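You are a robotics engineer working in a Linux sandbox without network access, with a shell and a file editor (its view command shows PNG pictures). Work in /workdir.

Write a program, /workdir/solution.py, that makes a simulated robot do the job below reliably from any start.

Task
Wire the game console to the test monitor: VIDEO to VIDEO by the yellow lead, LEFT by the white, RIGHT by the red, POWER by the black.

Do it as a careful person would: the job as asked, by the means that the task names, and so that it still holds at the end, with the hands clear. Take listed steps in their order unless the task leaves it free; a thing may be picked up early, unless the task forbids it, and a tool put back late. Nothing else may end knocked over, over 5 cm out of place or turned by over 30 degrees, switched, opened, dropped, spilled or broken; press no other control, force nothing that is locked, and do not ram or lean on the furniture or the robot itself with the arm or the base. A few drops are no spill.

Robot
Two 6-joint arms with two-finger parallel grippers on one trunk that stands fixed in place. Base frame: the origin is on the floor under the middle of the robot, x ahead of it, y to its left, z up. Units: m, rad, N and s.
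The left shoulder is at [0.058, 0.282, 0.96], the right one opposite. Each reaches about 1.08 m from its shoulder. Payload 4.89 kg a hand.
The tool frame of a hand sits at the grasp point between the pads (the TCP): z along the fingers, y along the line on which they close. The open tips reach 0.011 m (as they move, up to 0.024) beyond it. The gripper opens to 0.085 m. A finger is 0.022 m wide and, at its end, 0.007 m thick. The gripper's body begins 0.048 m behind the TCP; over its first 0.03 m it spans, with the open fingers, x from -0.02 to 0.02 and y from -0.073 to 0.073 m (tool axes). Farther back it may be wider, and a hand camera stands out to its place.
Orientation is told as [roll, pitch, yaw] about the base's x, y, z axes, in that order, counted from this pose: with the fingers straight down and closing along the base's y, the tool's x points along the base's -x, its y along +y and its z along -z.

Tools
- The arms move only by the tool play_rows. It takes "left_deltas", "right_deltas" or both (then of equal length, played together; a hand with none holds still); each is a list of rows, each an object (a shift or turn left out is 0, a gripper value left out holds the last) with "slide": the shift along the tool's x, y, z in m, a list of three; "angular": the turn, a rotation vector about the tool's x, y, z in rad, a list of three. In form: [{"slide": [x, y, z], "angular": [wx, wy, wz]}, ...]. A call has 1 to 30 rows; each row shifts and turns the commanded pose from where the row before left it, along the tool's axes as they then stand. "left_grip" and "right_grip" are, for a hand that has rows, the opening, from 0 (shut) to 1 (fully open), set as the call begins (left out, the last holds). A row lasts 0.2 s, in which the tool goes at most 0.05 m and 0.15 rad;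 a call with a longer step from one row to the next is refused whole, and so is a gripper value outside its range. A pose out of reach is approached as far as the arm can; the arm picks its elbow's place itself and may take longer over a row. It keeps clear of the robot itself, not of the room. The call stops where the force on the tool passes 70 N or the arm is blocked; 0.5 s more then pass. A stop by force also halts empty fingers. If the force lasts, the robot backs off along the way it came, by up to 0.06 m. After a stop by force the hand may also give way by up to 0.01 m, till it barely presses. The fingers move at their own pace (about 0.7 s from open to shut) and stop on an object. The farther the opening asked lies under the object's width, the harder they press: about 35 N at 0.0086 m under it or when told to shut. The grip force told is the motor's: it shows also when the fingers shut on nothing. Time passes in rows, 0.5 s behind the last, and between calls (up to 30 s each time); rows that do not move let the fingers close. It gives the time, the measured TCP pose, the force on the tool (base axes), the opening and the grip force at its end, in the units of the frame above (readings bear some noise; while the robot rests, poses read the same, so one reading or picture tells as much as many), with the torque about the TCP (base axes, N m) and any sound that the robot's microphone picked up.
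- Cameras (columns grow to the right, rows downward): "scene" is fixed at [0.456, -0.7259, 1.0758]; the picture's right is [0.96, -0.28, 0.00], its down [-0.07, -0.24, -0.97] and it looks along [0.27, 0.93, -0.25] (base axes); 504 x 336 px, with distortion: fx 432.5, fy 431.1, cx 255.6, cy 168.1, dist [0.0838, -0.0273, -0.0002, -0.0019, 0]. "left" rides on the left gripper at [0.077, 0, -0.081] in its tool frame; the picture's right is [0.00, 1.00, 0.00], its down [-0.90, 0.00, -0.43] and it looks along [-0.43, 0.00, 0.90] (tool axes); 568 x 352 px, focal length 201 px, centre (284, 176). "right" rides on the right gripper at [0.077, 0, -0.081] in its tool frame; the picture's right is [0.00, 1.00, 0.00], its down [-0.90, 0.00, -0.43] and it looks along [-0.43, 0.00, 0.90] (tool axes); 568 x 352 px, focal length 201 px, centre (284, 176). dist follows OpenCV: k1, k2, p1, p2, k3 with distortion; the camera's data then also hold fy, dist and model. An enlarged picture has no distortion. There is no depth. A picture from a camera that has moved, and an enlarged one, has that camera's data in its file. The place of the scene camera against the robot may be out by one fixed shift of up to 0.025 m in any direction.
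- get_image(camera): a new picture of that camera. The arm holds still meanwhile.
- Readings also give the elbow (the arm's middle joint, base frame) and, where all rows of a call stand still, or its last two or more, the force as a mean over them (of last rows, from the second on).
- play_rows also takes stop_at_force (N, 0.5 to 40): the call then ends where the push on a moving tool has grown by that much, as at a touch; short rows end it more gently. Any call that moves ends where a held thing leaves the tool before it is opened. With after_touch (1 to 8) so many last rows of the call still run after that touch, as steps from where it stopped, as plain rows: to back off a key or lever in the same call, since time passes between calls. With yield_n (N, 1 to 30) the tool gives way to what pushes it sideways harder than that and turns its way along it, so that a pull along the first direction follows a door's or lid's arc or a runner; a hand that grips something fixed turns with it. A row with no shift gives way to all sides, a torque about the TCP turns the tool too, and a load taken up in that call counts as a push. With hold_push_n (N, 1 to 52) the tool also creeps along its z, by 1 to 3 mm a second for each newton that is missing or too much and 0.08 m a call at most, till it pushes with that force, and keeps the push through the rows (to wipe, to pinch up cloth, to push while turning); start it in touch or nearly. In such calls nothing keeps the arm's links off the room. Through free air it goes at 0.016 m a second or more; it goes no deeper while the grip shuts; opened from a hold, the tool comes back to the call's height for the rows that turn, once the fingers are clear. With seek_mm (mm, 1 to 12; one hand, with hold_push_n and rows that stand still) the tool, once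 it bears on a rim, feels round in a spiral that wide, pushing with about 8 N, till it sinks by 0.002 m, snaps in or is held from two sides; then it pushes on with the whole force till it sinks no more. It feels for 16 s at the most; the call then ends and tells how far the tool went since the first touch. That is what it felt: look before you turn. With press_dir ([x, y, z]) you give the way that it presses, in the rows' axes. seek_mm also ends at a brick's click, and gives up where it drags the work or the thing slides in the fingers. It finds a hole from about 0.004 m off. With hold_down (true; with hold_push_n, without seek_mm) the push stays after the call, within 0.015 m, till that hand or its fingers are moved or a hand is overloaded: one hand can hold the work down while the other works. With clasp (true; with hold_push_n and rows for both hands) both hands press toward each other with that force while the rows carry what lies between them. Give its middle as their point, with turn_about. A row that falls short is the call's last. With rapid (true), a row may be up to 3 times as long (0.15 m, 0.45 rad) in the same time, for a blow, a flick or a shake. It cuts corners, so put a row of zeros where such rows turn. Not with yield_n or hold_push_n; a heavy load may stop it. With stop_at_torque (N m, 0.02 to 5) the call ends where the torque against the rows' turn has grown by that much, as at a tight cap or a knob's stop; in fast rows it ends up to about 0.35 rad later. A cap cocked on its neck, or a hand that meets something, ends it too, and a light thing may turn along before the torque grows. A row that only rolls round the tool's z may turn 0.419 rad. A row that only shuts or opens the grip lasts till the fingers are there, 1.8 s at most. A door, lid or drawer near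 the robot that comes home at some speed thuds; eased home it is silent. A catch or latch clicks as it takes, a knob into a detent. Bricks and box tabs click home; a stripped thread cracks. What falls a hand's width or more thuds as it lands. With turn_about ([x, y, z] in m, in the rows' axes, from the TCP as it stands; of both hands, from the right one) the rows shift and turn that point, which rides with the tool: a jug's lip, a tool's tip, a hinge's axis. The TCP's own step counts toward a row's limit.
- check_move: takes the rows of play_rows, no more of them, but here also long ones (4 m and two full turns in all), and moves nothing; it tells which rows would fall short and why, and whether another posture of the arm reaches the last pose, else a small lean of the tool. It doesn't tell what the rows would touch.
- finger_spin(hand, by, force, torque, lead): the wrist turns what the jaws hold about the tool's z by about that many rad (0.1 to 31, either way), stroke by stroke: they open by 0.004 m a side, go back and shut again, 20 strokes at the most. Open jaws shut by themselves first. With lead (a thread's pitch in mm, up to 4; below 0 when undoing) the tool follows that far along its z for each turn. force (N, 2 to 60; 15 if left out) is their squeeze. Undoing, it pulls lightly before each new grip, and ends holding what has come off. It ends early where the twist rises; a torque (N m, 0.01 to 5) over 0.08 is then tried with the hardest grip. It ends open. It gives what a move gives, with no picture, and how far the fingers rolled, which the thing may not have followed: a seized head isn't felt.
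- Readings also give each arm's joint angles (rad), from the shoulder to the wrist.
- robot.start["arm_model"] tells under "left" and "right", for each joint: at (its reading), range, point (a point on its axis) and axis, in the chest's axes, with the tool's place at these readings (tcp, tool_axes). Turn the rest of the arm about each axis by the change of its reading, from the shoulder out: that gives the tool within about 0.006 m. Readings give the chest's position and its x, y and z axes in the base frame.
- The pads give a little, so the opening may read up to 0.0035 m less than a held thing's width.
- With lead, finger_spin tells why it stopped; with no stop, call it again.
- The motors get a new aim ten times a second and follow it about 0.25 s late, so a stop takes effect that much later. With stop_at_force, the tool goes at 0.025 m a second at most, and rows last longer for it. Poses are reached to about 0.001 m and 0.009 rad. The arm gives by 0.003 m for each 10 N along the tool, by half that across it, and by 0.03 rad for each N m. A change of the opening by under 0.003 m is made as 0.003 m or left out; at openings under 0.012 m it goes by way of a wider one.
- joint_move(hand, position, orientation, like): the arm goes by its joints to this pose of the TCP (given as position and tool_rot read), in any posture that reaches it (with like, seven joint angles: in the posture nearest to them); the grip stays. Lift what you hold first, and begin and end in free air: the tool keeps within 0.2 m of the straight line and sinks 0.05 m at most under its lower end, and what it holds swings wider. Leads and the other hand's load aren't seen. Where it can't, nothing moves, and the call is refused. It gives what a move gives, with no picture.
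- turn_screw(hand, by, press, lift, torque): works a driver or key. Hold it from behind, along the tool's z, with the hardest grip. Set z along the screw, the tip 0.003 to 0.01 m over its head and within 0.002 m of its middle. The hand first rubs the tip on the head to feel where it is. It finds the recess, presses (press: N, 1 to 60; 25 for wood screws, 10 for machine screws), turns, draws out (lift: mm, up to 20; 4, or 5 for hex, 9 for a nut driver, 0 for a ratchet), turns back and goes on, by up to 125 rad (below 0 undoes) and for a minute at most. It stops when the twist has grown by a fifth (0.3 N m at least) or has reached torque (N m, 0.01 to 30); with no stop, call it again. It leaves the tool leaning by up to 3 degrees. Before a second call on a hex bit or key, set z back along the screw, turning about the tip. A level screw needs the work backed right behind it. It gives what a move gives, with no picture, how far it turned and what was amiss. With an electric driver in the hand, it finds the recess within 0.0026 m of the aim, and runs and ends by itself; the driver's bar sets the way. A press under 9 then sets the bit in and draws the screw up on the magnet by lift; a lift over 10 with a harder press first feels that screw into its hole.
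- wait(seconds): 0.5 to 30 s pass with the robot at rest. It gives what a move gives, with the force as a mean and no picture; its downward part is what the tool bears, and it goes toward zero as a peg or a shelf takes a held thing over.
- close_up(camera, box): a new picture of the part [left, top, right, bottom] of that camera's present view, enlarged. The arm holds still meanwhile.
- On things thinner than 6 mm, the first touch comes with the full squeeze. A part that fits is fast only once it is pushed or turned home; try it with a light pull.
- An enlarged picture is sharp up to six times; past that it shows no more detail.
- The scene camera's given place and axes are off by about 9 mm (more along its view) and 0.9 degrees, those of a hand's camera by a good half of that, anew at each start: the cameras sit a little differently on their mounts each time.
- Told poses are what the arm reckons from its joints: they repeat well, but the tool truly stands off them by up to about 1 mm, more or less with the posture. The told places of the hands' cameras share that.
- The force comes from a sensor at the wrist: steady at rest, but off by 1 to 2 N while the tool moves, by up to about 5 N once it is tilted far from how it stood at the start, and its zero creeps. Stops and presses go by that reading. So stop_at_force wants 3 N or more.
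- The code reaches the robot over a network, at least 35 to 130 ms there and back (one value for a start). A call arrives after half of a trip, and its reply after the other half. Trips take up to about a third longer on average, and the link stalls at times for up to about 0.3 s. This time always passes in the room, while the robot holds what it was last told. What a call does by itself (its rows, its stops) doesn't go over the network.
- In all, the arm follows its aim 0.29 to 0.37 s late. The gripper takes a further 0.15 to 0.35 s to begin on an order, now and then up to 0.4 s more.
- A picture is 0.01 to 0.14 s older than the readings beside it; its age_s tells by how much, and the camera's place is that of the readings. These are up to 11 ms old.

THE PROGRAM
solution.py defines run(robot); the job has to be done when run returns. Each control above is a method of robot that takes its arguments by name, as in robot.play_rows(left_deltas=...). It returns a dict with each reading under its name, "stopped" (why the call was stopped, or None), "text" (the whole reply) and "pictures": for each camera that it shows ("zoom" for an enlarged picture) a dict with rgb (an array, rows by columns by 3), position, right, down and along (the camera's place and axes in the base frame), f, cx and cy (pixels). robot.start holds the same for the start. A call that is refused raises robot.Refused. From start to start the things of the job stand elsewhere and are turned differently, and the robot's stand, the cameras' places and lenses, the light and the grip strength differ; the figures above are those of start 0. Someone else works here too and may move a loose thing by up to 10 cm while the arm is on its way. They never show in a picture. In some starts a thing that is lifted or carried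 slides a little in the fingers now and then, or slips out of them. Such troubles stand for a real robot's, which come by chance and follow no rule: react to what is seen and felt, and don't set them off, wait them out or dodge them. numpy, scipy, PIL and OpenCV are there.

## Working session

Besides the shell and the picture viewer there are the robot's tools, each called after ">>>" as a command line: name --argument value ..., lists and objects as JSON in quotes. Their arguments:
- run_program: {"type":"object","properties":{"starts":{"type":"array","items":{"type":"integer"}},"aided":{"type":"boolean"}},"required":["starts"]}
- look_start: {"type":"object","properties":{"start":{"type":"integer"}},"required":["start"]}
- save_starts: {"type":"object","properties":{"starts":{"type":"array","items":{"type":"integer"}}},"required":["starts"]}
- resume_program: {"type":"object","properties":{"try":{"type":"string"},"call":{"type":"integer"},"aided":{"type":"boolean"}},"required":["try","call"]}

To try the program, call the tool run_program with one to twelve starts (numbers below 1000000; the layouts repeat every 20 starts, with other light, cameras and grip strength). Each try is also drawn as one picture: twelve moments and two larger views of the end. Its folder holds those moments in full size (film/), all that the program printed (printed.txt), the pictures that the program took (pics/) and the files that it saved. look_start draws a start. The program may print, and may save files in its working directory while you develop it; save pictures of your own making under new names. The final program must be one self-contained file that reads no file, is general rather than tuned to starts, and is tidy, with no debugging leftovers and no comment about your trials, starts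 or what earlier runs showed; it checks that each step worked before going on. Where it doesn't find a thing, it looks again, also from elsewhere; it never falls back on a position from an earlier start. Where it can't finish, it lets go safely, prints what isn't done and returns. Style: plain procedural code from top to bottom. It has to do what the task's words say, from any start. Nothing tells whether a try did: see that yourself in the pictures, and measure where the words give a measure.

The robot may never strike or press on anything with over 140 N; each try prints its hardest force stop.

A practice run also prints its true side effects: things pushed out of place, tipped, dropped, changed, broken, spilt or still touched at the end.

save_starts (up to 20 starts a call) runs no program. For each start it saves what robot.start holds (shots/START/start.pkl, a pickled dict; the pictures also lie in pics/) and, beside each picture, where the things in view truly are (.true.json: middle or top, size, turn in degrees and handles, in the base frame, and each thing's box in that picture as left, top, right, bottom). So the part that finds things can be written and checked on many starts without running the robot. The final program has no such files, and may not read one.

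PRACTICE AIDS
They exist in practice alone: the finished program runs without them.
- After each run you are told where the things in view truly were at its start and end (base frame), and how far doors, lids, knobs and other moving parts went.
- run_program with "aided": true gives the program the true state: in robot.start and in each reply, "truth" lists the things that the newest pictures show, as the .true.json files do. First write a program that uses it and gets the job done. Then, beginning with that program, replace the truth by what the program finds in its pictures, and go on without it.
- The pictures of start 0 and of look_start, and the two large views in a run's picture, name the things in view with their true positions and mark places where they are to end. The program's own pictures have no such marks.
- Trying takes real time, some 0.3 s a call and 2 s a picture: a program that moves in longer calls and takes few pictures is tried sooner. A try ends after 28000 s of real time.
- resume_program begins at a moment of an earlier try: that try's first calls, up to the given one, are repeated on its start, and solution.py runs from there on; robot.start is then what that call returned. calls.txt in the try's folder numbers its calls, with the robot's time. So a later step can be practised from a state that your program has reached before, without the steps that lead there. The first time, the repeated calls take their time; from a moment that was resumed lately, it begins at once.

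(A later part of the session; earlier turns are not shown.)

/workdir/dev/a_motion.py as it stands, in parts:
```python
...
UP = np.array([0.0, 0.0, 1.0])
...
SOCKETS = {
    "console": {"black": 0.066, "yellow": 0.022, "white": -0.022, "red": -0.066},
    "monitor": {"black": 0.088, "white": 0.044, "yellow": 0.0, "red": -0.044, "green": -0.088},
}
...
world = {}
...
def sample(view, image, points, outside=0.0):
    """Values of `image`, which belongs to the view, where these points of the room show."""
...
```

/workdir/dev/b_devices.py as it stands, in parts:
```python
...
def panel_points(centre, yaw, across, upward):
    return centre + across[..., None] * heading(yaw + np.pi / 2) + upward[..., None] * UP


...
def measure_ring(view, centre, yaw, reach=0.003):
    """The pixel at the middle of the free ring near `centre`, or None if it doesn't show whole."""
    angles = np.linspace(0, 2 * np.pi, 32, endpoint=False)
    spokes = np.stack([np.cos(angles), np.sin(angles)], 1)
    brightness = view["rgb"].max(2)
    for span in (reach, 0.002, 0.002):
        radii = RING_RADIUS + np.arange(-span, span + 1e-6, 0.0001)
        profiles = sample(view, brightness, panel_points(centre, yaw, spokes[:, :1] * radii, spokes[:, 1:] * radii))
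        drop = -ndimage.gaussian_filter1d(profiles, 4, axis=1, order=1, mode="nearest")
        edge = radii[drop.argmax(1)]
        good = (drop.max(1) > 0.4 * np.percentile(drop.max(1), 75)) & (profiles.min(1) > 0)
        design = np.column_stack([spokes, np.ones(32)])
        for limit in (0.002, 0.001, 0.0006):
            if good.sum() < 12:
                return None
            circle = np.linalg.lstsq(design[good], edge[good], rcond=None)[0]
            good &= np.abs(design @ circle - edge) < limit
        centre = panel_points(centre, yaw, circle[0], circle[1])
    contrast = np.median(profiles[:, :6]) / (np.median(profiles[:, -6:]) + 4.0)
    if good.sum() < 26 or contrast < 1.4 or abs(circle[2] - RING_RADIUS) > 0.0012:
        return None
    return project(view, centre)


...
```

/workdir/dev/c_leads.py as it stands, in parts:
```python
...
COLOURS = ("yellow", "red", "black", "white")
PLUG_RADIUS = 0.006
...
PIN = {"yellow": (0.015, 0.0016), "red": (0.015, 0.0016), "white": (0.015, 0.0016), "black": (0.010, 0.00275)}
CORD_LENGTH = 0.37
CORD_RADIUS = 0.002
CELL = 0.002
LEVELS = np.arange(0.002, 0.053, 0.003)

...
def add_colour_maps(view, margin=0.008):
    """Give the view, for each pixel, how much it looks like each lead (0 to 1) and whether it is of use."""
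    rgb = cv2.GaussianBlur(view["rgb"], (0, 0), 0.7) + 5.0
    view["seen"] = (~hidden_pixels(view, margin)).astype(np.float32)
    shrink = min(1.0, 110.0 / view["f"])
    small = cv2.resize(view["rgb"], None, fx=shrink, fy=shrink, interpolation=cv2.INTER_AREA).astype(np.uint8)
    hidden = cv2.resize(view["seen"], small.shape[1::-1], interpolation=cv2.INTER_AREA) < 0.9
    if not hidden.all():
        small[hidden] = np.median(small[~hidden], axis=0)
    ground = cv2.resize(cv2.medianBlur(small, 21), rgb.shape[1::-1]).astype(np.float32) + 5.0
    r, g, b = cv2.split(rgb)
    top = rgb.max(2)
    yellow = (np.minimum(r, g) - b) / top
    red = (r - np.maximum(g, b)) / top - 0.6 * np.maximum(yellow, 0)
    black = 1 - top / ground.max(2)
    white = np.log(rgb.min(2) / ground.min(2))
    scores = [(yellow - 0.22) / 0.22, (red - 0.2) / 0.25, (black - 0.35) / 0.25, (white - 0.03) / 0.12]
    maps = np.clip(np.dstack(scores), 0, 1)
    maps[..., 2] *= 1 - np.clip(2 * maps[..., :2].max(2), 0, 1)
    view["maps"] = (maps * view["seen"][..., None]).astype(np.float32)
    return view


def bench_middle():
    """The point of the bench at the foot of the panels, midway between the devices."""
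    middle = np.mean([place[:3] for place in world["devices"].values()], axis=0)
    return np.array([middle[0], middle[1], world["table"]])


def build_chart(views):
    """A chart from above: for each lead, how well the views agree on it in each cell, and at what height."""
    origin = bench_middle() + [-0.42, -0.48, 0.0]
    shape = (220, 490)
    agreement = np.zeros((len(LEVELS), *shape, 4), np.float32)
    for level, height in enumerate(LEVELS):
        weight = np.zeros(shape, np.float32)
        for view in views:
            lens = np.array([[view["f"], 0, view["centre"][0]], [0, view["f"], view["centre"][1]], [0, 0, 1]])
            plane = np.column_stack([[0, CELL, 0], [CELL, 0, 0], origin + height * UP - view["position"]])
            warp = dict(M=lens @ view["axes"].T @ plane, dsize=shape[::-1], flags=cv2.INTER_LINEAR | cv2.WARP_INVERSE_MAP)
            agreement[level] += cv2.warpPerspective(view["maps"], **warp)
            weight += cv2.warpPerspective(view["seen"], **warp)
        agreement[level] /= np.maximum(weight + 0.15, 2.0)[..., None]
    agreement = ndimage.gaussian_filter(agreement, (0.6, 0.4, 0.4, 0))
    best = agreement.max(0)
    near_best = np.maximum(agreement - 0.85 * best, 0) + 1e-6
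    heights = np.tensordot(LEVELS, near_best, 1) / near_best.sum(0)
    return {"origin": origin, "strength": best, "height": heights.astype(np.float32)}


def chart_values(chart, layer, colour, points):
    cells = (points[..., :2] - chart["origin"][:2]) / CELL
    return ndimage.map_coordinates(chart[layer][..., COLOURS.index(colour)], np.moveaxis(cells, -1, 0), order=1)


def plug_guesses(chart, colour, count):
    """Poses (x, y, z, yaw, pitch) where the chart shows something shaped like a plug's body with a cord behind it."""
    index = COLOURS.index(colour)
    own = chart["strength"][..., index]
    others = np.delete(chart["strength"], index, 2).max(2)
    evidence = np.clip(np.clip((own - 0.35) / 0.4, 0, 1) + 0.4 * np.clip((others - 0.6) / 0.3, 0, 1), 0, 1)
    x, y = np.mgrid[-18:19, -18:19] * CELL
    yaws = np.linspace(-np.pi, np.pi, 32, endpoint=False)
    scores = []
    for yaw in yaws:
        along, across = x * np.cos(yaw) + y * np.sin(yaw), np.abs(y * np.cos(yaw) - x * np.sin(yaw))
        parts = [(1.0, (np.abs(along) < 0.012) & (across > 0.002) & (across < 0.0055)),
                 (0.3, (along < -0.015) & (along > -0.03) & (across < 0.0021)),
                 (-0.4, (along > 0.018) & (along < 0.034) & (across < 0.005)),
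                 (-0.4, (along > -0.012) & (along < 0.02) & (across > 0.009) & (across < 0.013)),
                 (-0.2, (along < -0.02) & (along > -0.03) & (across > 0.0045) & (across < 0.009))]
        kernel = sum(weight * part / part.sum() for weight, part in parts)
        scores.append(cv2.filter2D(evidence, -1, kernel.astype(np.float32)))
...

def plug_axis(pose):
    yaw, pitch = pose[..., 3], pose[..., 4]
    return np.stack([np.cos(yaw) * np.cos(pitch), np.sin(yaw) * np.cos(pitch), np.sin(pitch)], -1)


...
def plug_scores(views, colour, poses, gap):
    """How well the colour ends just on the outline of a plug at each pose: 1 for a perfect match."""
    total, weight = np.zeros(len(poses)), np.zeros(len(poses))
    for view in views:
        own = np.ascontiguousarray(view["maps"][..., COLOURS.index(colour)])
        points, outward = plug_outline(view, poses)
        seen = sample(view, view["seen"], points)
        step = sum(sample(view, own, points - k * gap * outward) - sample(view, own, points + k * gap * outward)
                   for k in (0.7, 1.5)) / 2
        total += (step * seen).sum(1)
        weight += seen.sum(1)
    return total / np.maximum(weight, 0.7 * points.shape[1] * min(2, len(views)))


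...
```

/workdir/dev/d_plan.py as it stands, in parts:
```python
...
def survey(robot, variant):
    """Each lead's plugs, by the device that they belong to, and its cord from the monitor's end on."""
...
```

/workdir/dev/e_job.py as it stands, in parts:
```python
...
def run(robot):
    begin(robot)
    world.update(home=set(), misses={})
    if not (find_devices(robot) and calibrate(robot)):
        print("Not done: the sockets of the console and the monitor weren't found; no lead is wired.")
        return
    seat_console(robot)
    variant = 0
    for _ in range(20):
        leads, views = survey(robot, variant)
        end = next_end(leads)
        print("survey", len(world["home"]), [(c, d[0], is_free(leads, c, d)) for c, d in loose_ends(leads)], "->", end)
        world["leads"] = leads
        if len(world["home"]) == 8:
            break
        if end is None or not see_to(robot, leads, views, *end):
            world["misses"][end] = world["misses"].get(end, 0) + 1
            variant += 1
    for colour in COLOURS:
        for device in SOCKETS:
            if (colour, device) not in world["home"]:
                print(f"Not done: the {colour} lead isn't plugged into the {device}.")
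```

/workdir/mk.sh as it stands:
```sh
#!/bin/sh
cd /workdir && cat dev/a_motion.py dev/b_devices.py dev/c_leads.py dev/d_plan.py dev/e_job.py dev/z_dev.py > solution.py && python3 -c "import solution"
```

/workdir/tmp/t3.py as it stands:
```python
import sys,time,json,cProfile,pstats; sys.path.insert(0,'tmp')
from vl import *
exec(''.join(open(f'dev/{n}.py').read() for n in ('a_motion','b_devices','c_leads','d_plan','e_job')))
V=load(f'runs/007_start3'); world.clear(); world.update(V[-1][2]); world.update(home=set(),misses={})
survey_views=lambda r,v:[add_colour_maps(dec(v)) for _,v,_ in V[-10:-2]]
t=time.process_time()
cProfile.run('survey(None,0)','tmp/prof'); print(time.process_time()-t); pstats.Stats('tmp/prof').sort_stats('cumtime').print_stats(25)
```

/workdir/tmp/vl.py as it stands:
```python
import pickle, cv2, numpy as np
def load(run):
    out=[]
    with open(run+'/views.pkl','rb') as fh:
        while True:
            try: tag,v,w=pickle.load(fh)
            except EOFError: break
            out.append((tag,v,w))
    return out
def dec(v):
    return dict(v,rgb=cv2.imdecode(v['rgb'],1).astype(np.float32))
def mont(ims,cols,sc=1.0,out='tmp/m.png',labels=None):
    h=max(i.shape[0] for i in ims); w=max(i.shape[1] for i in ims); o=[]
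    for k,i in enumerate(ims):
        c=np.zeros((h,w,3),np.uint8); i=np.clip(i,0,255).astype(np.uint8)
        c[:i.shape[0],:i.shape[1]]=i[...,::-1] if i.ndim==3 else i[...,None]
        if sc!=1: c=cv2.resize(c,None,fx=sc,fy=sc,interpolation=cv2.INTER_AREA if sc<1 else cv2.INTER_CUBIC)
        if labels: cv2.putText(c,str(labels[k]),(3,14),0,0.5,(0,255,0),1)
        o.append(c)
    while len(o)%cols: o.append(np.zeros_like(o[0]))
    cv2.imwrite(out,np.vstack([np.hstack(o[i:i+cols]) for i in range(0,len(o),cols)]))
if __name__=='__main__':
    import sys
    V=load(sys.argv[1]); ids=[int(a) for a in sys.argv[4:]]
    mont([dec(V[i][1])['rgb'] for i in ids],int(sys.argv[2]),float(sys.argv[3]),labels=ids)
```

```bash
cd /workdir && python3 - <<'E'
import re
p='dev/c_leads.py'; s=open(p).read()
old=s[s.index("    agreement = np.zeros((len(LEVELS)"):s.index("def chart_values")]
new='''    layers = []
    for height in LEVELS:
        total, weight = np.zeros((*shape, 4), np.float32), np.full(shape, 0.15, np.float32)
        for view in views:
            lens = np.array([[view["f"], 0, view["centre"][0]], [0, view["f"], view["centre"][1]], [0, 0, 1]])
            plane = np.column_stack([[0, CELL, 0], [CELL, 0, 0], origin + height * UP - view["position"]])
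            warp = dict(M=lens @ view["axes"].T @ plane, dsize=shape[::-1], flags=cv2.INTER_LINEAR | cv2.WARP_INVERSE_MAP)
            total += cv2.warpPerspective(view["maps"], **warp)
            weight += cv2.warpPerspective(view["seen"], **warp)
        layers.append(total / np.maximum(weight, 2.0)[..., None])
    agreement = np.array(layers)
    best = agreement.max(0)
    heights = np.zeros_like(best)
    marked = best > 0.2
    near_best = np.maximum(agreement[:, marked] - 0.85 * best[marked], 0)
    heights[marked] = LEVELS @ near_best / near_best.sum(0)
    return {"origin": origin, "strength": best, "height": heights}


'''
s=s.replace(old,new)
s=s.replace("shape = (220, 490)","shape = (205, 450)").replace("[-0.42, -0.48, 0.0]","[-0.40, -0.42, 0.0]").replace("np.arange(0.002, 0.053, 0.003)","np.arange(0.002, 0.048, 0.003)")
old=s[s.index("    scores = []\n    for yaw in yaws:"):s.index("def plug_axis")]
new='''    kernels = []
    for yaw in yaws:
        along, across = x * np.cos(yaw) + y * np.sin(yaw), np.abs(y * np.cos(yaw) - x * np.sin(yaw))
        parts = [(1.0, (np.abs(along) < 0.012) & (across > 0.002) & (across < 0.0055)),
                 (0.3, (along < -0.015) & (along > -0.03) & (across < 0.0021)),
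                 (-0.4, (along > 0.018) & (along < 0.034) & (across < 0.005)),
                 (-0.4, (along > -0.012) & (along < 0.02) & (across > 0.009) & (across < 0.013)),
                 (-0.2, (along < -0.02) & (along > -0.03) & (across > 0.0045) & (across < 0.009))]
        kernels.append(sum(weight * part / part.sum() for weight, part in parts).ravel())
    cells = np.argwhere(cv2.blur(own, (3, 3)) > 0.5)
    patches = np.lib.stride_tricks.sliding_window_view(np.pad(evidence, 18), x.shape)[cells[:, 0], cells[:, 1]]
    scores = patches.reshape(len(cells), x.size) @ np.array(kernels, np.float32).T
    best, guesses = scores.max(1), []
    while len(guesses) < count and best.max(initial=0) > 0.45:
        k = best.argmax()
        point = chart["origin"] + np.append(cells[k], 0) * CELL
        point[2] += max(PLUG_RADIUS, chart["height"][(*cells[k], index)])
        guesses.append(np.append(point, [yaws[scores[k].argmax()], 0.0]))
        best[np.linalg.norm(cells - cells[k], axis=1) < 6.5] = 0
    return guesses


'''
s=s.replace(old,new)
s=s.replace('''    top = rgb.max(2)
''','''    top, low = cv2.max(cv2.max(r, g), b), cv2.min(cv2.min(r, g), b)
''').replace('''    ground = cv2.resize(cv2.medianBlur(small, 21), rgb.shape[1::-1]).astype(np.float32) + 5.0
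''','''    ground = cv2.medianBlur(small, 21).astype(np.float32) + 5.0
''').replace("1 - top / ground.max(2)","1 - top / cv2.resize(ground.max(2), top.shape[::-1])").replace("np.log(rgb.min(2) / ground.min(2))","np.log(low / cv2.resize(ground.min(2), top.shape[::-1]))")
s=s.replace("np.clip(2 * maps[..., :2].max(2), 0, 1)","np.clip(2 * np.maximum(maps[..., 0], maps[..., 1]), 0, 1)")
s=s.replace('''        own = np.ascontiguousarray(view["maps"][..., COLOURS.index(colour)])
''','''        own = view[colour]
''').replace('''(maps * view["seen"][..., None]).astype(np.float32)
''','''(maps * view["seen"][..., None]).astype(np.float32)
    view.update(zip(COLOURS, cv2.split(view["maps"])))
''')
open(p,'w').write(s)
p='dev/b_devices.py'; s=open(p).read()
s=s.replace('''    brightness = view["rgb"].max(2)
''','').replace("sample(view, brightness, panel_points(centre, yaw, spokes[:, :1] * radii, spokes[:, 1:] * radii))","sample(view, view[\"rgb\"], panel_points(centre, yaw, spokes[:, :1] * radii, spokes[:, 1:] * radii)).max(2)")
open(p,'w').write(s)
E
python3 tmp/t3.py | cut -c1-150 | head -22; python3 tmp/t1.py | cut -c1-150 | head -24
```

```text
5.579104555
Fri Dec 25 11:40:10 2026    tmp/prof

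         494868 function calls (494804 primitive calls) in 5.158 seconds

   Ordered by: cumulative time
   List reduced from 444 to 25 due to restriction <25>

   ncalls  tottime  percall  cumtime  percall filename:lineno(function)
        1    0.000    0.000    5.158    5.158 {built-in method builtins.exec}
        1    0.002    0.002    5.158    5.158 <string>:1(<module>)
        1    0.001    0.001    5.156    5.156 <string>:653(survey)
        4    0.001    0.000    1.918    0.480 <string>:602(loose_plugs)
       16    0.000    0.000    1.791    0.112 <string>:557(fit_plug)
       16    0.025    0.002    1.787    0.112 <string>:545(best_fit)
      160    0.005    0.000    1.729    0.011 <string>:559(score)
      160    0.028    0.000    1.724    0.011 <string>:531(plug_scores)
        1    0.001    0.001    1.171    1.171 /workdir/tmp/t3.py:5(<lambda>)
        8    0.128    0.016    1.124    0.141 <string>:418(add_colour_maps)
        1    0.197    0.197    0.962    0.962 <string>:448(build_chart)
     4605    0.039    0.000    0.885    0.000 <string>:191(sample)
      820    0.302    0.000    0.797    0.001 <string>:511(plug_outline)
3 yellow [np.float64(0.83), np.float64(0.86), np.float64(0.58), np.float64(0.59)] [[-4.5, 0.3, 0.5, -1.0, -2.0], [-4.2, -0.5, 0.2, -1.0, -2.0]] 76 0.8
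3 red [np.float64(0.91), np.float64(0.91), np.float64(0.6), np.float64(0.6)] [[-4.2, 0.1, 0.2, 0.0, 0.0], [-4.2, -0.2, 0.1, 0.0, 0.0]] 76 0.91
3 black [np.float64(0.75), np.float64(0.74), np.float64(0.22), np.float64(0.55)] [[-0.9, -0.5, -1.0, 0.0, 0.0], [-1.0, 0.3, -1.1, 0.0, 0.0]] 75 0.89
3 white [np.float64(0.79), np.float64(0.83), np.float64(0.18), np.float64(0.42)] [[-3.5, -0.2, 1.7, 0.0, -2.0], [-3.6, 0.0, 1.9, -1.0, -2.0]] 73 0.79
time 1.4 4.2
6 yellow [np.float64(0.9), np.float64(0.92), np.float64(0.33), np.float64(0.61)] [[-2.4, -1.5, 0.4, 0.0, 0.0], [-2.1, -1.9, 0.1, 1.0, 0.0]] 76 0.89
6 red [np.float64(0.93), np.float64(0.95), np.float64(0.62), np.float64(0.23)] [[-4.0, -2.3, -0.2, 1.0, 1.0], [-4.0, -1.9, 0.5, 0.0, -2.0]] 75 0.82
6 black [np.float64(0.37), np.float64(0.68), np.float64(0.68), np.float64(0.39)] [[-0.7, -1.7, -1.2, 0.0, 0.0], [-0.3, -1.6, -1.4, -1.0, 0.0]] 75 0.87
6 white [np.float64(0.8), np.float64(0.85), np.float64(0.42), np.float64(0.37)] [[-1.8, -0.8, 0.5, 1.0, -3.0], [-2.3, -1.4, 0.2, 0.0, 0.0]] 76 0.9
time 3.5 4.4
7 yellow [np.float64(0.92), np.float64(0.92), np.float64(0.6), np.float64(0.6)] [[-3.5, -0.3, -0.4, 0.0, 0.0], [-3.9, -0.2, -0.3, 0.0, 0.0]] 70 0.64
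7 red [np.float64(0.95), np.float64(0.37), np.float64(0.95), np.float64(0.36)] [[-3.2, -0.2, -0.4, 0.0, 0.0], [-2.7, -0.0, 0.1, 0.0, -1.0]] 75 0.88
7 black [np.float64(0.73), np.float64(0.76), np.float64(0.22), np.float64(0.33)] [[-0.3, 0.1, -1.0, 0.0, 0.0], [-0.7, 0.3, -0.8, 0.0, 0.0]] 76 0.86
7 white [np.float64(0.85), np.float64(0.85), np.float64(0.59), np.float64(0.44)] [[-2.9, -0.8, 1.8, 1.0, -3.0], [-2.8, -0.1, 1.8, 0.0, -3.0]] 76 0.91
time 0.9 4.4
11 yellow [np.float64(0.9), np.float64(0.89), np.float64(0.38), np.float64(0.59)] [[-2.3, -0.5, 0.1, 0.0, 0.0], [-2.3, -0.7, 0.0, 0.0, 0.0]] 76 0.88
11 red [np.float64(0.94), np.float64(0.93), np.float64(0.62), np.float64(0.48)] [[-2.1, -0.4, 0.5, 0.0, -1.0], [-2.9, -0.9, 0.3, 0.0, 1.0]] 76 0.88
11 black [np.float64(0.7), np.float64(0.74), np.float64(0.34), np.float64(0.27)] [[-0.4, 0.1, -0.6, 0.0, 0.0], [0.1, 0.4, -1.0, -1.0, 0.0]] 76 0.85
11 white [np.float64(0.78), np.float64(0.41), np.float64(0.73), np.float64(0.42)] [[-2.6, -0.2, 0.9, 0.0, -1.0], [-1.7, 1.5, 0.6, 1.0, -1.0]] 76 0.9
time 0.9 4.2
13 yellow [np.float64(0.92), np.float64(0.92), np.float64(0.42), np.float64(0.63)] [[-2.8, -0.3, 0.1, 0.0, -1.0], [-2.8, 0.0, 0.0, 0.0, -1.0]] 74 0.8
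13 red [np.float64(0.94), np.float64(0.94), np.float64(0.61), np.float64(0.62)] [[-2.3, -0.2, 0.2, -1.0, 1.0], [-3.4, 0.2, 0.1, -1.0, 0.0]] 76 0.92
13 black [np.float64(0.84), np.float64(0.75), np.float64(0.28), np.float64(0.28)] [[-0.5, 0.1, -0.4, 0.0, 1.0], [-0.8, -0.2, -0.5, 0.0, 0.0]] 76 0.91
13 white [np.float64(0.81), np.float64(0.76), np.float64(0.42), np.float64(0.42)] [[-2.9, -0.7, 1.5, 0.0, -1.0], [-3.1, -0.3, 1.4, -1.0, -1.0]] 76 0.5
```

```bash
cd /workdir && sed -i 's/^CORD_LENGTH = 0.37/CORD_LENGTH = 0.38/' dev/c_leads.py && sed -i 's/for _ in range(20):/for _ in range(14):/' dev/e_job.py && ./mk.sh
```

```text
(no output)
```

>>> run_program --starts '[3,6]' --aided true

```text
start 3: the program ran to its end; ended at 375 s after 332 calls; force stops 0; side effects: none; picture: runs/008_start3/film.png
truly, at the start (base frame, m): white lead middle [0.631, 0.236, 0.743]; white plug middle [0.739, 0.294, 0.746], turned -77.0 degrees; white plug middle [0.748, 0.228, 0.746], turned -77.0 degrees; black lead middle [0.648, 0.13, 0.743]; black plug middle [0.768, 0.132, 0.746], turned -105.0 degrees; black plug middle [0.745, 0.069, 0.746], turned -105.0 degrees; red lead middle [0.658, -0.043, 0.743]; red plug middle [0.781, -0.033, 0.746], turned -100.0 degrees; red plug middle [0.763, -0.097, 0.746], turned -100.0 degrees; yellow lead middle [0.664, -0.23, 0.743]; yellow plug middle [0.778, -0.186, 0.746], turned -84.0 degrees; yellow plug middle [0.779, -0.253, 0.746], turned -84.0 degrees
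truly, at the end (base frame, m): white lead middle [0.73, 0.051, 0.758]; white plug middle [0.839, 0.143, 0.774], turned -90.0 degrees; white plug middle [0.838, -0.041, 0.774], turned -90.0 degrees; black lead middle [0.738, 0.115, 0.755]; black plug middle [0.837, 0.231, 0.774], turned -90.0 degrees; black plug middle [0.836, 0.003, 0.774], turned -91.0 degrees; red lead middle [0.793, -0.03, 0.77]; red plug middle [0.838, 0.099, 0.774], turned -89.0 degrees; red plug middle [0.838, -0.129, 0.774], turned -90.0 degrees; yellow lead middle [0.746, 0.051, 0.759]; yellow plug middle [0.838, 0.187, 0.774], turned -89.0 degrees; yellow plug middle [0.836, -0.085, 0.774], turned -89.0 degrees; test monitor middle [0.915, -0.085, 0.847], turned -90.0 degrees; contact rubber middle [0.789, -0.404, 0.756], turned -90.0 degrees; blue arcade button middle [0.697, 0.544, 0.755], turned -90.0 degrees; game console middle [0.916, 0.165, 0.772], turned -90.0 degrees
  rings [('yellow', 'console'), ('white', 'console')] [0.0009 0.0005 0.    ]
   front error [ 0.0005  0.0005 -0.0004]
   touch short 0.0071 [1.7 0.4 1.7] 
   push short 0.0071 [-6.1  0.4  3. ] 
   push short 0.0061 [-12.3   1.8   3.2] 
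   push short 0.0021 [-7.3  1.5  2.4]  heard: snap
survey 5 [('yellow', 'c', True), ('yellow', 'm', True), ('white', 'm', True)] -> ('white', 'monitor')
   direct right [ 0.6372  0.0272  0.7485 -1.3963  0.037 ] [ 0.6342  0.0324  0.7462 -0.5     0.    ]
   close look [ 0.6373  0.0269  0.748  -1.385  -0.0407] 0.65
   rings [('white', 'monitor'), ('yellow', 'monitor')] [0.0004 0.0006 0.    ]
   front error [ 0.0006 -0.0004  0.    ]
   touch short 0.007 [0.7 0.8 0.4] 
   push short 0.0071 [-6.5  1.4  3. ] 
   push short 0.0062 [-11.6  -0.2   4.2] 
   push short 0.0024 [-7.7  0.6  2.3]  heard: snap
survey 6 [('yellow', 'c', True), ('yellow', 'm', True)] -> ('yellow', 'console')
   relay right [ 0.7733 -0.187   0.7465  0.089  -0.0476] [ 0.6343 -0.0206  0.7462  0.5     0.    ]
   close look [ 0.7733 -0.1867  0.7467  0.0979 -0.0451] 1.0
survey 6 [('yellow', 'c', True), ('yellow', 'm', True)] -> ('yellow', 'console')
   direct left [ 0.6338 -0.0209  0.7465  1.1172  0.0234] [ 0.6192 -0.0055  0.7462  0.5     0.    ]
   close look [ 0.6344 -0.0206  0.7462  1.1127 -0.0006] 0.97
   rings [('yellow', 'console')] [0.0006 0.001  0.    ]
   front error [-0.0001  0.0004 -0.0009]
   touch short 0.0065 [ 1.4 -2.2  0.9] 
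   push short 0.0066 [-7.  -1.   2.4] 
   push short 0.0051 [-12.9   0.4   4.5] 
   push short 0.0016 [-7.4 -1.   3.9]  heard: snap
survey 7 [('yellow', 'm', np.False_)] -> ('yellow', 'monitor')
   pull None
   direct right [ 0.7348 -0.1018  0.7465 -0.8683  0.0012] [ 0.6195  0.0773  0.7462 -0.5     0.    ]
   close look [ 0.7353 -0.1019  0.7462 -0.8574 -0.0277] 0.74
   rings [('green', 'monitor')] [0.0003 0.0001 0.    ]
   front error [-0.0005 -0.0005 -0.0001]
   touch short 0.0057 [0.7 1.9 0.3] 
   push short 0.0057 [-6.3  2.2  1.4] 
   push short 0.0048 [-12.2   1.7   2.4] 
   push short 0.0042 [-16.9   0.6   3.3] 
   push short 0.0025 [-20.4  -0.4   3.8] 
   push short 0.0021 [-25.4  -1.5   4.4] 
   front error [-0.0005 -0.0002 -0.0004]
   touch short 0.0053 [-0.5  0.2 -1.7] 
   push short 0.0053 [-5.5  2.  -3.2] 
   push short 0.0043 [-12.6   0.1  -1. ] 
   push short 0.0025 [-14.5  -0.2  -0.3] 
   push short 0.0019 [-19.6  -0.3   0.8] 
   push short 0.0007 [-25.8  -2.2   1.7]  heard: snap
survey 8 [] -> None
real 745 cpu 43

start 6: the program ran to its end; ended at 512 s after 498 calls; force stops 0; side effects: none; picture: runs/008_start6/film.png
truly, at the start (base frame, m): white lead middle [0.517, 0.327, 0.743]; white plug middle [0.637, 0.302, 0.746], turned -117.0 degrees; white plug middle [0.602, 0.246, 0.746], turned -117.0 degrees; black lead middle [0.489, 0.101, 0.743]; black plug middle [0.599, 0.15, 0.746], turned -81.0 degrees; black plug middle [0.603, 0.084, 0.746], turned -81.0 degrees; red lead middle [0.525, -0.027, 0.743]; red plug middle [0.625, 0.041, 0.746], turned -73.0 degrees; red plug middle [0.644, -0.024, 0.746], turned -71.0 degrees; yellow lead middle [0.525, -0.053, 0.745]; yellow plug middle [0.65, -0.081, 0.746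], turned -114.0 degrees; yellow plug middle [0.603, -0.133, 0.746], turned -116.0 degrees; test monitor middle [0.765, -0.035, 0.847], turned -90.0 degrees; black arcade button middle [0.61, 0.596, 0.755], turned -90.0 degrees; ball top middle [0.728, 0.608, 0.756], turned -90.0 degrees; game console middle [0.757, 0.21, 0.772], turned -92.0 degrees
truly, at the end (base frame, m): white lead middle [0.509, 0.116, 0.746]; white plug middle [0.499, 0.09, 0.746], turned -129.0 degrees; white plug middle [0.532, 0.2, 0.746], turned -3.0 degrees; black lead middle [0.586, 0.163, 0.755]; black plug middle [0.686, 0.275, 0.774], turned -89.0 degrees; black plug middle [0.686, 0.053, 0.774], turned -90.0 degrees; red lead middle [0.586, 0.032, 0.756]; red plug middle [0.688, 0.143, 0.774], turned -89.0 degrees; red plug middle [0.688, -0.079, 0.774], turned -90.0 degrees; yellow lead middle [0.593, 0.101, 0.762]; yellow plug middle [0.688, 0.231, 0.774], turned -88.0 degrees; yellow plug middle [0.688, -0.034, 0.774], turned -92.0 degrees; contact rubber middle [0.639, -0.354, 0.756], turned -90.0 degrees; direction key middle [0.55, -0.46, 0.746], turned -70.0 degrees; contact rubber middle [0.64, -0.43, 0.756], turned -90.0 degrees; ribbed rest middle [0.671, -0.392, 0.747], turned -90.0 degrees
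0.0176] [0.4856 0.0731 0.7463 0.5    0.    ]
   close look [0.4947 0.0828 0.7462 1.322  0.0435] 0.32
   rings [('yellow', 'console')] [0.0002 0.0007 0.    ]
   front error [ 0.     -0.0008  0.    ]
   touch short 0.009 [ 0.9  3.7 -1. ] 
   push short 0.009 [-5.3  4.6  0.2] 
   push short 0.0081 [-10.1   6.1   0.7] 
   push short 0.0066 [-15.2   5.6   1.2] 
   push short 0.0031 [-13.8   4.6   1.2]  heard: snap
survey 7 [('white', 'm', np.False_)] -> ('white', 'monitor')
   pull ('left', array([0.5091, 0.1599, 0.7408]), array([0.3991, 0.1599, 0.7408]))
survey 6 [('white', 'c', True), ('white', 'm', True)] -> ('white', 'console')
   direct left [ 0.6086  0.1572  0.7494 -0.3011 -0.2076] [0.4856 0.027  0.7463 0.5    0.    ]
   close look [ 0.6091  0.1577  0.749  -0.2831 -0.2387] 0.91
   rings [('white', 'console')] [0.0001 0.     0.    ]
   front error [ 0.0002 -0.0001 -0.    ]
   touch short 0.014 [ 0.9  0.9 -1.3] 
   front error [-0.0001  0.0005  0.0001]
   touch short 0.0141 [-0.6  1.4 -0.7] 
   front error [ 0.0001 -0.0001  0.0005]
   touch short 0.0102 [-1.1  0.9 -3.5] 
   push short 0.0098 [-8.3  3.2 -2.8] 
   push short 0.0074 [-6.2  3.  -2.1] 
   push short 0.0069 [-11.7   2.8  -1.8] 
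   push short 0.0069 [-20.2   4.5   1.2] 
   push short 0.006 [-26.5   5.5   1.4] 
   front error [-0.0005 -0.0004  0.0008]
   touch short 0.0123 [-1.  -0.5 -3.2] 
   push short 0.0112 [-4.6 -1.3 -3.9] 
   push short 0.009 [-4.8  0.3 -4.5] 
   push short 0.0064 [-7.6  0.8 -2.9] 
   push short 0.0057 [-12.2   0.3  -1.1] 
   push short 0.0046 [-16.8   2.1  -0.6] 
   front error [-0.0004  0.0001  0.0001]
   touch short 0.0132 [ 0.4  1.  -2.2] 
   front error [-0.0002  0.     -0.0006]
   touch short 0.0118 [-0.5  3.  -3.1] 
   push short 0.0108 [-3.4  3.2 -3.2] 
   push short 0.0094 [-5.   4.1 -3. ] 
   push short 0.0061 [-3.1  2.9 -3.4] 
   push short 0.0048 [-9.   3.2 -1.4] 
   push short 0.0039 [-13.5   4.5  -1.2] 
   front error [-0.001  -0.     -0.0002]
   touch short 0.0135 [-0.9  1.  -1.6] 
   front error [0.0006 0.0004 0.0002]
   touch short 0.0121 [ 0.   1.7 -3.2] 
   push short 0.0106 [-2.6  1.6 -4.3] 
   push short 0.0086 [-5.8  1.5 -3.8] 
   push short 0.0057 [-5.2  1.9 -4.1] 
   push short 0.0048 [-9.9  2.5 -1.9] 
   push short 0.0039 [-13.2   3.   -1.5] 
   front error [-0.0004 -0.0003 -0.0006]
   touch short 0.0147 [-0.1  1.6 -1.9] 
Not done: the white lead isn't plugged into the console.
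Not done: the white lead isn't plugged into the monitor.
real 1072 cpu 57
```

```bash
cd /workdir; grep -v "push short\|front error\|rings" runs/008_start3/printed.txt | cut -c1-200; echo; grep -v "push short\|front error\|rings" runs/008_start6/printed.txt | cut -c1-220
```

```text
survey 0 [('yellow', 'c', True), ('yellow', 'm', True), ('red', 'c', True), ('red', 'm', True), ('black', 'c', True), ('black', 'm', True), ('white', 'c', True), ('white', 'm', True)] -> ('red', 'moni
   direct right [ 0.7584 -0.0962  0.7467 -0.1836 -0.0012] [ 0.6343 -0.0117  0.7462 -0.5     0.    ]
   close look [ 0.7584 -0.0961  0.7466 -0.1845 -0.0076] 1.0
   touch short 0.0062 [ 1.1  0.3 -0.3] 
survey 1 [('yellow', 'c', True), ('yellow', 'm', True), ('red', 'c', True), ('black', 'c', True), ('black', 'm', True), ('white', 'c', True), ('white', 'm', True)] -> ('black', 'monitor')
   direct left [ 0.7434  0.0692  0.7448 -0.2798  0.0053] [ 0.6342  0.1201  0.7462 -0.5     0.    ]
   close look [ 0.7444  0.0695  0.745  -0.2669  0.0044] 0.93
   touch short 0.0093 [0.9 0.9 1.8] 
   touch short 0.0051 [1.7 0.9 1.6] 
survey 2 [('yellow', 'c', True), ('yellow', 'm', True), ('red', 'c', True), ('black', 'c', True), ('white', 'c', True), ('white', 'm', True)] -> ('red', 'console')
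   direct left [ 0.778  -0.0333  0.7462  0.0921  0.0037] [ 0.6341 -0.0644  0.7462  0.5     0.    ]
   close look [ 0.7781 -0.0331  0.7462  0.0918 -0.0004] 0.98
   touch short 0.0066 [ 1.1 -0.1  1.4] 
survey 3 [('yellow', 'c', True), ('yellow', 'm', True), ('black', 'c', True), ('white', 'c', True), ('white', 'm', True)] -> ('black', 'console')
   direct left [0.7701 0.1281 0.7443 0.4407 0.003 ] [0.6344 0.1124 0.7462 0.5    0.    ]
   close look [0.7705 0.1284 0.7449 0.4391 0.0027] 0.9
   touch short 0.0064 [2.8 0.4 1.2] 
survey 4 [('yellow', 'c', True), ('yellow', 'm', True), ('white', 'c', True), ('white', 'm', True)] -> ('white', 'monitor')
   relay left [ 0.7445  0.2271  0.7481  0.2184 -0.021 ] [ 0.6342  0.0323  0.7462 -0.5     0.    ]
   close look [ 0.7445  0.2273  0.7478  0.2233 -0.0482] 0.96
survey 4 [('yellow', 'c', True), ('yellow', 'm', True), ('white', 'c', True), ('white', 'm', True)] -> ('white', 'console')
   direct left [ 0.7348  0.2907  0.7477  0.534  -0.0271] [0.6344 0.0985 0.7462 0.5    0.    ]
   close look [ 0.7348  0.2907  0.7476  0.5294 -0.0296] 0.86
   touch short 0.0071 [1.7 0.4 1.7] 
survey 5 [('yellow', 'c', True), ('yellow', 'm', True), ('white', 'm', True)] -> ('white', 'monitor')
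   direct right [ 0.6372  0.0272  0.7485 -1.3963  0.037 ] [ 0.6342  0.0324  0.7462 -0.5     0.    ]
   close look [ 0.6373  0.0269  0.748  -1.385  -0.0407] 0.65
   touch short 0.007 [0.7 0.8 0.4] 
survey 6 [('yellow', 'c', True), ('yellow', 'm', True)] -> ('yellow', 'console')
   relay right [ 0.7733 -0.187   0.7465  0.089  -0.0476] [ 0.6343 -0.0206  0.7462  0.5     0.    ]
   close look [ 0.7733 -0.1867  0.7467  0.0979 -0.0451] 1.0
survey 6 [('yellow', 'c', True), ('yellow', 'm', True)] -> ('yellow', 'console')
   direct left [ 0.6338 -0.0209  0.7465  1.1172  0.0234] [ 0.6192 -0.0055  0.7462  0.5     0.    ]
   close look [ 0.6344 -0.0206  0.7462  1.1127 -0.0006] 0.97
   touch short 0.0065 [ 1.4 -2.2  0.9] 
survey 7 [('yellow', 'm', np.False_)] -> ('yellow', 'monitor')
   pull None
   direct right [ 0.7348 -0.1018  0.7465 -0.8683  0.0012] [ 0.6195  0.0773  0.7462 -0.5     0.    ]
   close look [ 0.7353 -0.1019  0.7462 -0.8574 -0.0277] 0.74
   touch short 0.0057 [0.7 1.9 0.3] 
   touch short 0.0053 [-0.5  0.2 -1.7] 
survey 8 [] -> None
real 745 cpu 43

survey 0 [('yellow', 'c', True), ('yellow', 'm', True), ('red', 'c', True), ('red', 'm', True), ('black', 'c', True), ('black', 'm', True), ('white', 'c', True), ('white', 'm', True)] -> ('red', 'console')
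   direct left [0.6215 0.0376 0.7461 0.3095 0.0149] [0.5276 0.029  0.7463 0.5    0.    ]
   close look [0.6217 0.0379 0.7464 0.3077 0.0115] 0.96
   touch short 0.0149 [ 0.3  0.3 -1.3] 
   touch short 0.0025 [ 3.  -1.1 -1.9] 
   touch short 0.0091 [ 0.5  0.8 -1.5] 
   touch short 0.0005 [ 2.8 -0.6 -2.1] 
survey 1 [('yellow', 'c', True), ('yellow', 'm', True), ('red', 'm', True), ('black', 'c', np.False_), ('black', 'm', True), ('white', 'c', True), ('white', 'm', True)] -> ('black', 'monitor')
   direct left [0.6024 0.082  0.745  0.1508 0.0008] [ 0.4851  0.1636  0.7463 -0.5     0.    ]
   close look [0.6026 0.0828 0.7453 0.1466 0.0053] 0.9
   touch short 0.0076 [ 0.8  1.4 -1.4] 
survey 2 [('yellow', 'c', True), ('yellow', 'm', True), ('red', 'm', True), ('black', 'c', np.False_), ('white', 'c', True), ('white', 'm', True)] -> ('red', 'monitor')
   direct right [ 0.6527 -0.0247  0.7469 -0.3369 -0.0027] [ 0.5152  0.0764  0.7463 -0.5     0.    ]
   close look [ 0.6525 -0.0244  0.7466 -0.3382 -0.0176] 1.0
   touch short 0.0127 [-1.   0.8 -0.6] 
   touch short 0.0134 [-0.3  0.2 -0.7] 
   touch short 0.0133 [-0.4  0.3 -0.2] 
   touch short 0.0049 [ 0.9  1.1 -0.3] 
survey 3 [('yellow', 'c', np.False_), ('yellow', 'm', True), ('black', 'c', True), ('white', 'c', True), ('white', 'm', True)] -> ('black', 'console')
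   direct left [0.6085 0.1571 0.7451 0.4616 0.0012] [0.4854 0.1611 0.7463 0.5    0.    ]
   close look [0.6088 0.1574 0.7453 0.4649 0.0025] 0.87
   touch short 0.0069 [ 1.5  2.2 -1.5] 
survey 4 [('yellow', 'c', np.False_), ('yellow', 'm', True), ('white', 'c', True), ('white', 'm', True)] -> ('white', 'monitor')
   direct right [ 0.6424 -0.3377  0.7602 -0.0875 -0.0385] [ 0.4857  0.0759  0.7463 -0.5     0.    ]
   close look [ 0.6408 -0.339   0.7588 -0.1253 -0.1933] 0.52
survey 4 [('yellow', 'c', np.False_), ('yellow', 'm', True), ('white', 'c', True), ('white', 'm', np.False_)] -> ('yellow', 'console')
   pull ('left', array([0.5076, 0.0317, 0.7408]), array([0.4176, 0.0317, 0.7408]))
survey 4 [('yellow', 'c', np.False_), ('yellow', 'm', True), ('white', 'c', True), ('white', 'm', np.False_)] -> ('yellow', 'console')
   pull ('left', array([0.5043, 0.0085, 0.7408]), array([0.4143, 0.0085, 0.7408]))
survey 4 [('yellow', 'c', True), ('yellow', 'm', True), ('white', 'c', True), ('white', 'm', np.False_)] -> ('yellow', 'console')
   relay left [ 0.4986 -0.0273  0.7465 -0.3757 -0.0011] [0.4855 0.073  0.7463 0.5    0.    ]
   close look [ 0.4989 -0.0268  0.746  -0.3831  0.0022] 0.99
survey 4 [('yellow', 'c', True), ('yellow', 'm', True), ('white', 'c', True), ('white', 'm', np.False_)] -> ('yellow', 'console')
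   direct left [0.485  0.0711 0.7456 0.4896 0.0154] [0.4855 0.0731 0.7463 0.5    0.    ]
   close look [0.4854 0.0713 0.7458 0.4866 0.0279] 0.94
survey 4 [('yellow', 'c', True), ('yellow', 'm', True), ('white', 'c', True), ('white', 'm', True)] -> ('white', 'console')
   direct left [ 0.635   0.3022  0.7472 -0.4684  0.0073] [0.4854 0.0273 0.7463 0.5    0.    ]
   close look [ 0.6353  0.3023  0.7464 -0.4463 -0.0574] 0.92
   touch short 0.005 [ 1.4  3.3 -2.1] 
survey 5 [('yellow', 'c', True), ('yellow', 'm', True), ('white', 'm', np.False_)] -> ('yellow', 'monitor')
   direct right [ 0.5186 -0.0821  0.7463 -0.2386 -0.0138] [ 0.4853  0.1199  0.7463 -0.5     0.    ]
   close look [ 0.5185 -0.082   0.7462 -0.2409 -0.0192] 1.0
   touch short 0.0132 [-0.4 -0.1 -0.6] 
   touch short 0.0131 [-0.8 -0.4 -0.1] 
   touch short 0.0132 [-0.6  0.1 -0.3] 
   touch short 0.0046 [ 0.4  0.7 -1.5] 
survey 6 [('yellow', 'c', True), ('white', 'm', np.False_)] -> ('yellow', 'console')
   direct left [0.4946 0.0829 0.7462 1.3206 0.0176] [0.4856 0.0731 0.7463 0.5    0.    ]
   close look [0.4947 0.0828 0.7462 1.322  0.0435] 0.32
   touch short 0.009 [ 0.9  3.7 -1. ] 
survey 7 [('white', 'm', np.False_)] -> ('white', 'monitor')
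   pull ('left', array([0.5091, 0.1599, 0.7408]), array([0.3991, 0.1599, 0.7408]))
survey 6 [('white', 'c', True), ('white', 'm', True)] -> ('white', 'console')
   direct left [ 0.6086  0.1572  0.7494 -0.3011 -0.2076] [0.4856 0.027  0.7463 0.5    0.    ]
   close look [ 0.6091  0.1577  0.749  -0.2831 -0.2387] 0.91
   touch short 0.014 [ 0.9  0.9 -1.3] 
   touch short 0.0141 [-0.6  1.4 -0.7] 
   touch short 0.0102 [-1.1  0.9 -3.5] 
   touch short 0.0123 [-1.  -0.5 -3.2] 
   touch short 0.0132 [ 0.4  1.  -2.2] 
   touch short 0.0118 [-0.5  3.  -3.1] 
   touch short 0.0135 [-0.9  1.  -1.6] 
   touch short 0.0121 [ 0.   1.7 -3.2] 
   touch short 0.0147 [-0.1  1.6 -1.9] 
Not done: the white lead isn't plugged into the console.
Not done: the white lead isn't plugged into the monitor.
real 1072 cpu 57
```

View /workdir/runs/008_start3/film.png

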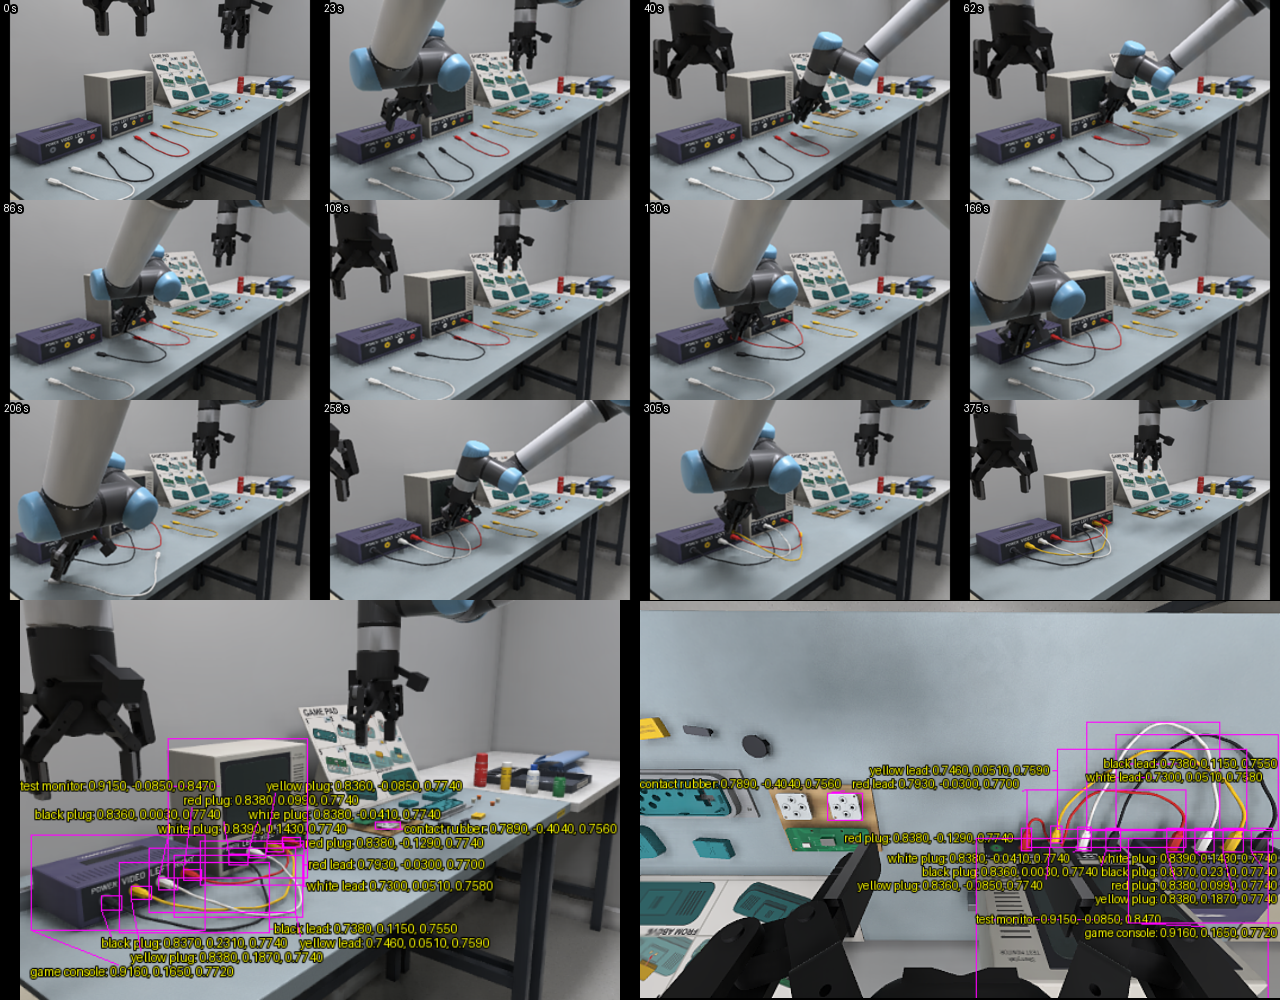

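```bash
cd /workdir && cat > tmp/sv.py <<'E'
# python3 tmp/sv.py RUN [survey numbers]: top views (first survey picture pair) with the traces of the current code
import sys,time,json; sys.path.insert(0,'tmp')
from vl import *
exec(''.join(open(f'dev/{n}.py').read() for n in ('a_motion','b_devices','c_leads','d_plan','e_job')))
np.set_printoptions(precision=4,suppress=True,linewidth=200)
def surveys(V):
    idx=[i for i,(t,_,_) in enumerate(V) if t.startswith('survey_views')]
    return [idx[k:k+8] for k in range(0,len(idx),8)]
def resurvey(V,ids):
    global survey_views
    world.clear(); world.update(V[ids[0]][2])
    survey_views=lambda r,v:[add_colour_maps(dec(V[i][1])) for i in ids]
    return survey(None,0)
def topview(views,z=0.006,res=0.0012):
    m=bench_middle(); x=m[0]+0.01-np.arange(0,0.36,res); y=m[1]+0.42-np.arange(0,0.82,res)
    P=np.stack(np.broadcast_arrays(x[:,None],y[None],m[2]+z),-1)
    im=np.zeros(P.shape); best=np.full(P.shape[:2],9.)
    for v in views:
        d=np.linalg.norm(P[...,:2]-v['position'][:2],axis=-1)+9*(sample(v,v['seen'],P)<0.99)+0.3*(v['position'][0]>m[0]-0.26)
        k=d<best; im[k]=sample(v,v['rgb'],P)[k]; best=np.minimum(best,d)
    return np.ascontiguousarray(im.clip(0,255).astype(np.uint8)),lambda p:np.stack([(y[0]-p[...,1])/res,(x[0]-p[...,0])/res],-1).round().astype(np.int32)
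PAL={'yellow':(255,140,0),'red':(255,0,255),'black':(0,90,255),'white':(0,200,0)}
def draw(leads,views):
    im,px=topview(views)
    for c,l in leads.items():
        for p in px(l['cord'][::2]): im[np.clip(p[1],0,im.shape[0]-1),np.clip(p[0],0,im.shape[1]-1)]=PAL[c]; cv2.circle(im,tuple(map(int,p)),1,PAL[c],-1)
        for d in SOCKETS:
            if (c,d) not in world['home']:
                a=px(l[d][:3]); b=px(l[d][:3]+0.035*plug_axis(l[d])); cv2.arrowedLine(im,tuple(map(int,a)),tuple(map(int,b)),PAL[c],1)
    return im
if __name__=='__main__':
    V=load(sys.argv[1]); S=surveys(V); ks=[int(a) for a in sys.argv[2:]] or range(len(S)); ims=[]
    for k in ks:
        leads,views=resurvey(V,S[k]); ims.append(draw(leads,views))
    mont(ims,2,labels=[f'{k}:{S[k][0]}' for k in ks])
E
python3 tmp/sv.py runs/008_start6 0 1 3 4 6 7 8 9 11 12
```

```text
(no output)
```

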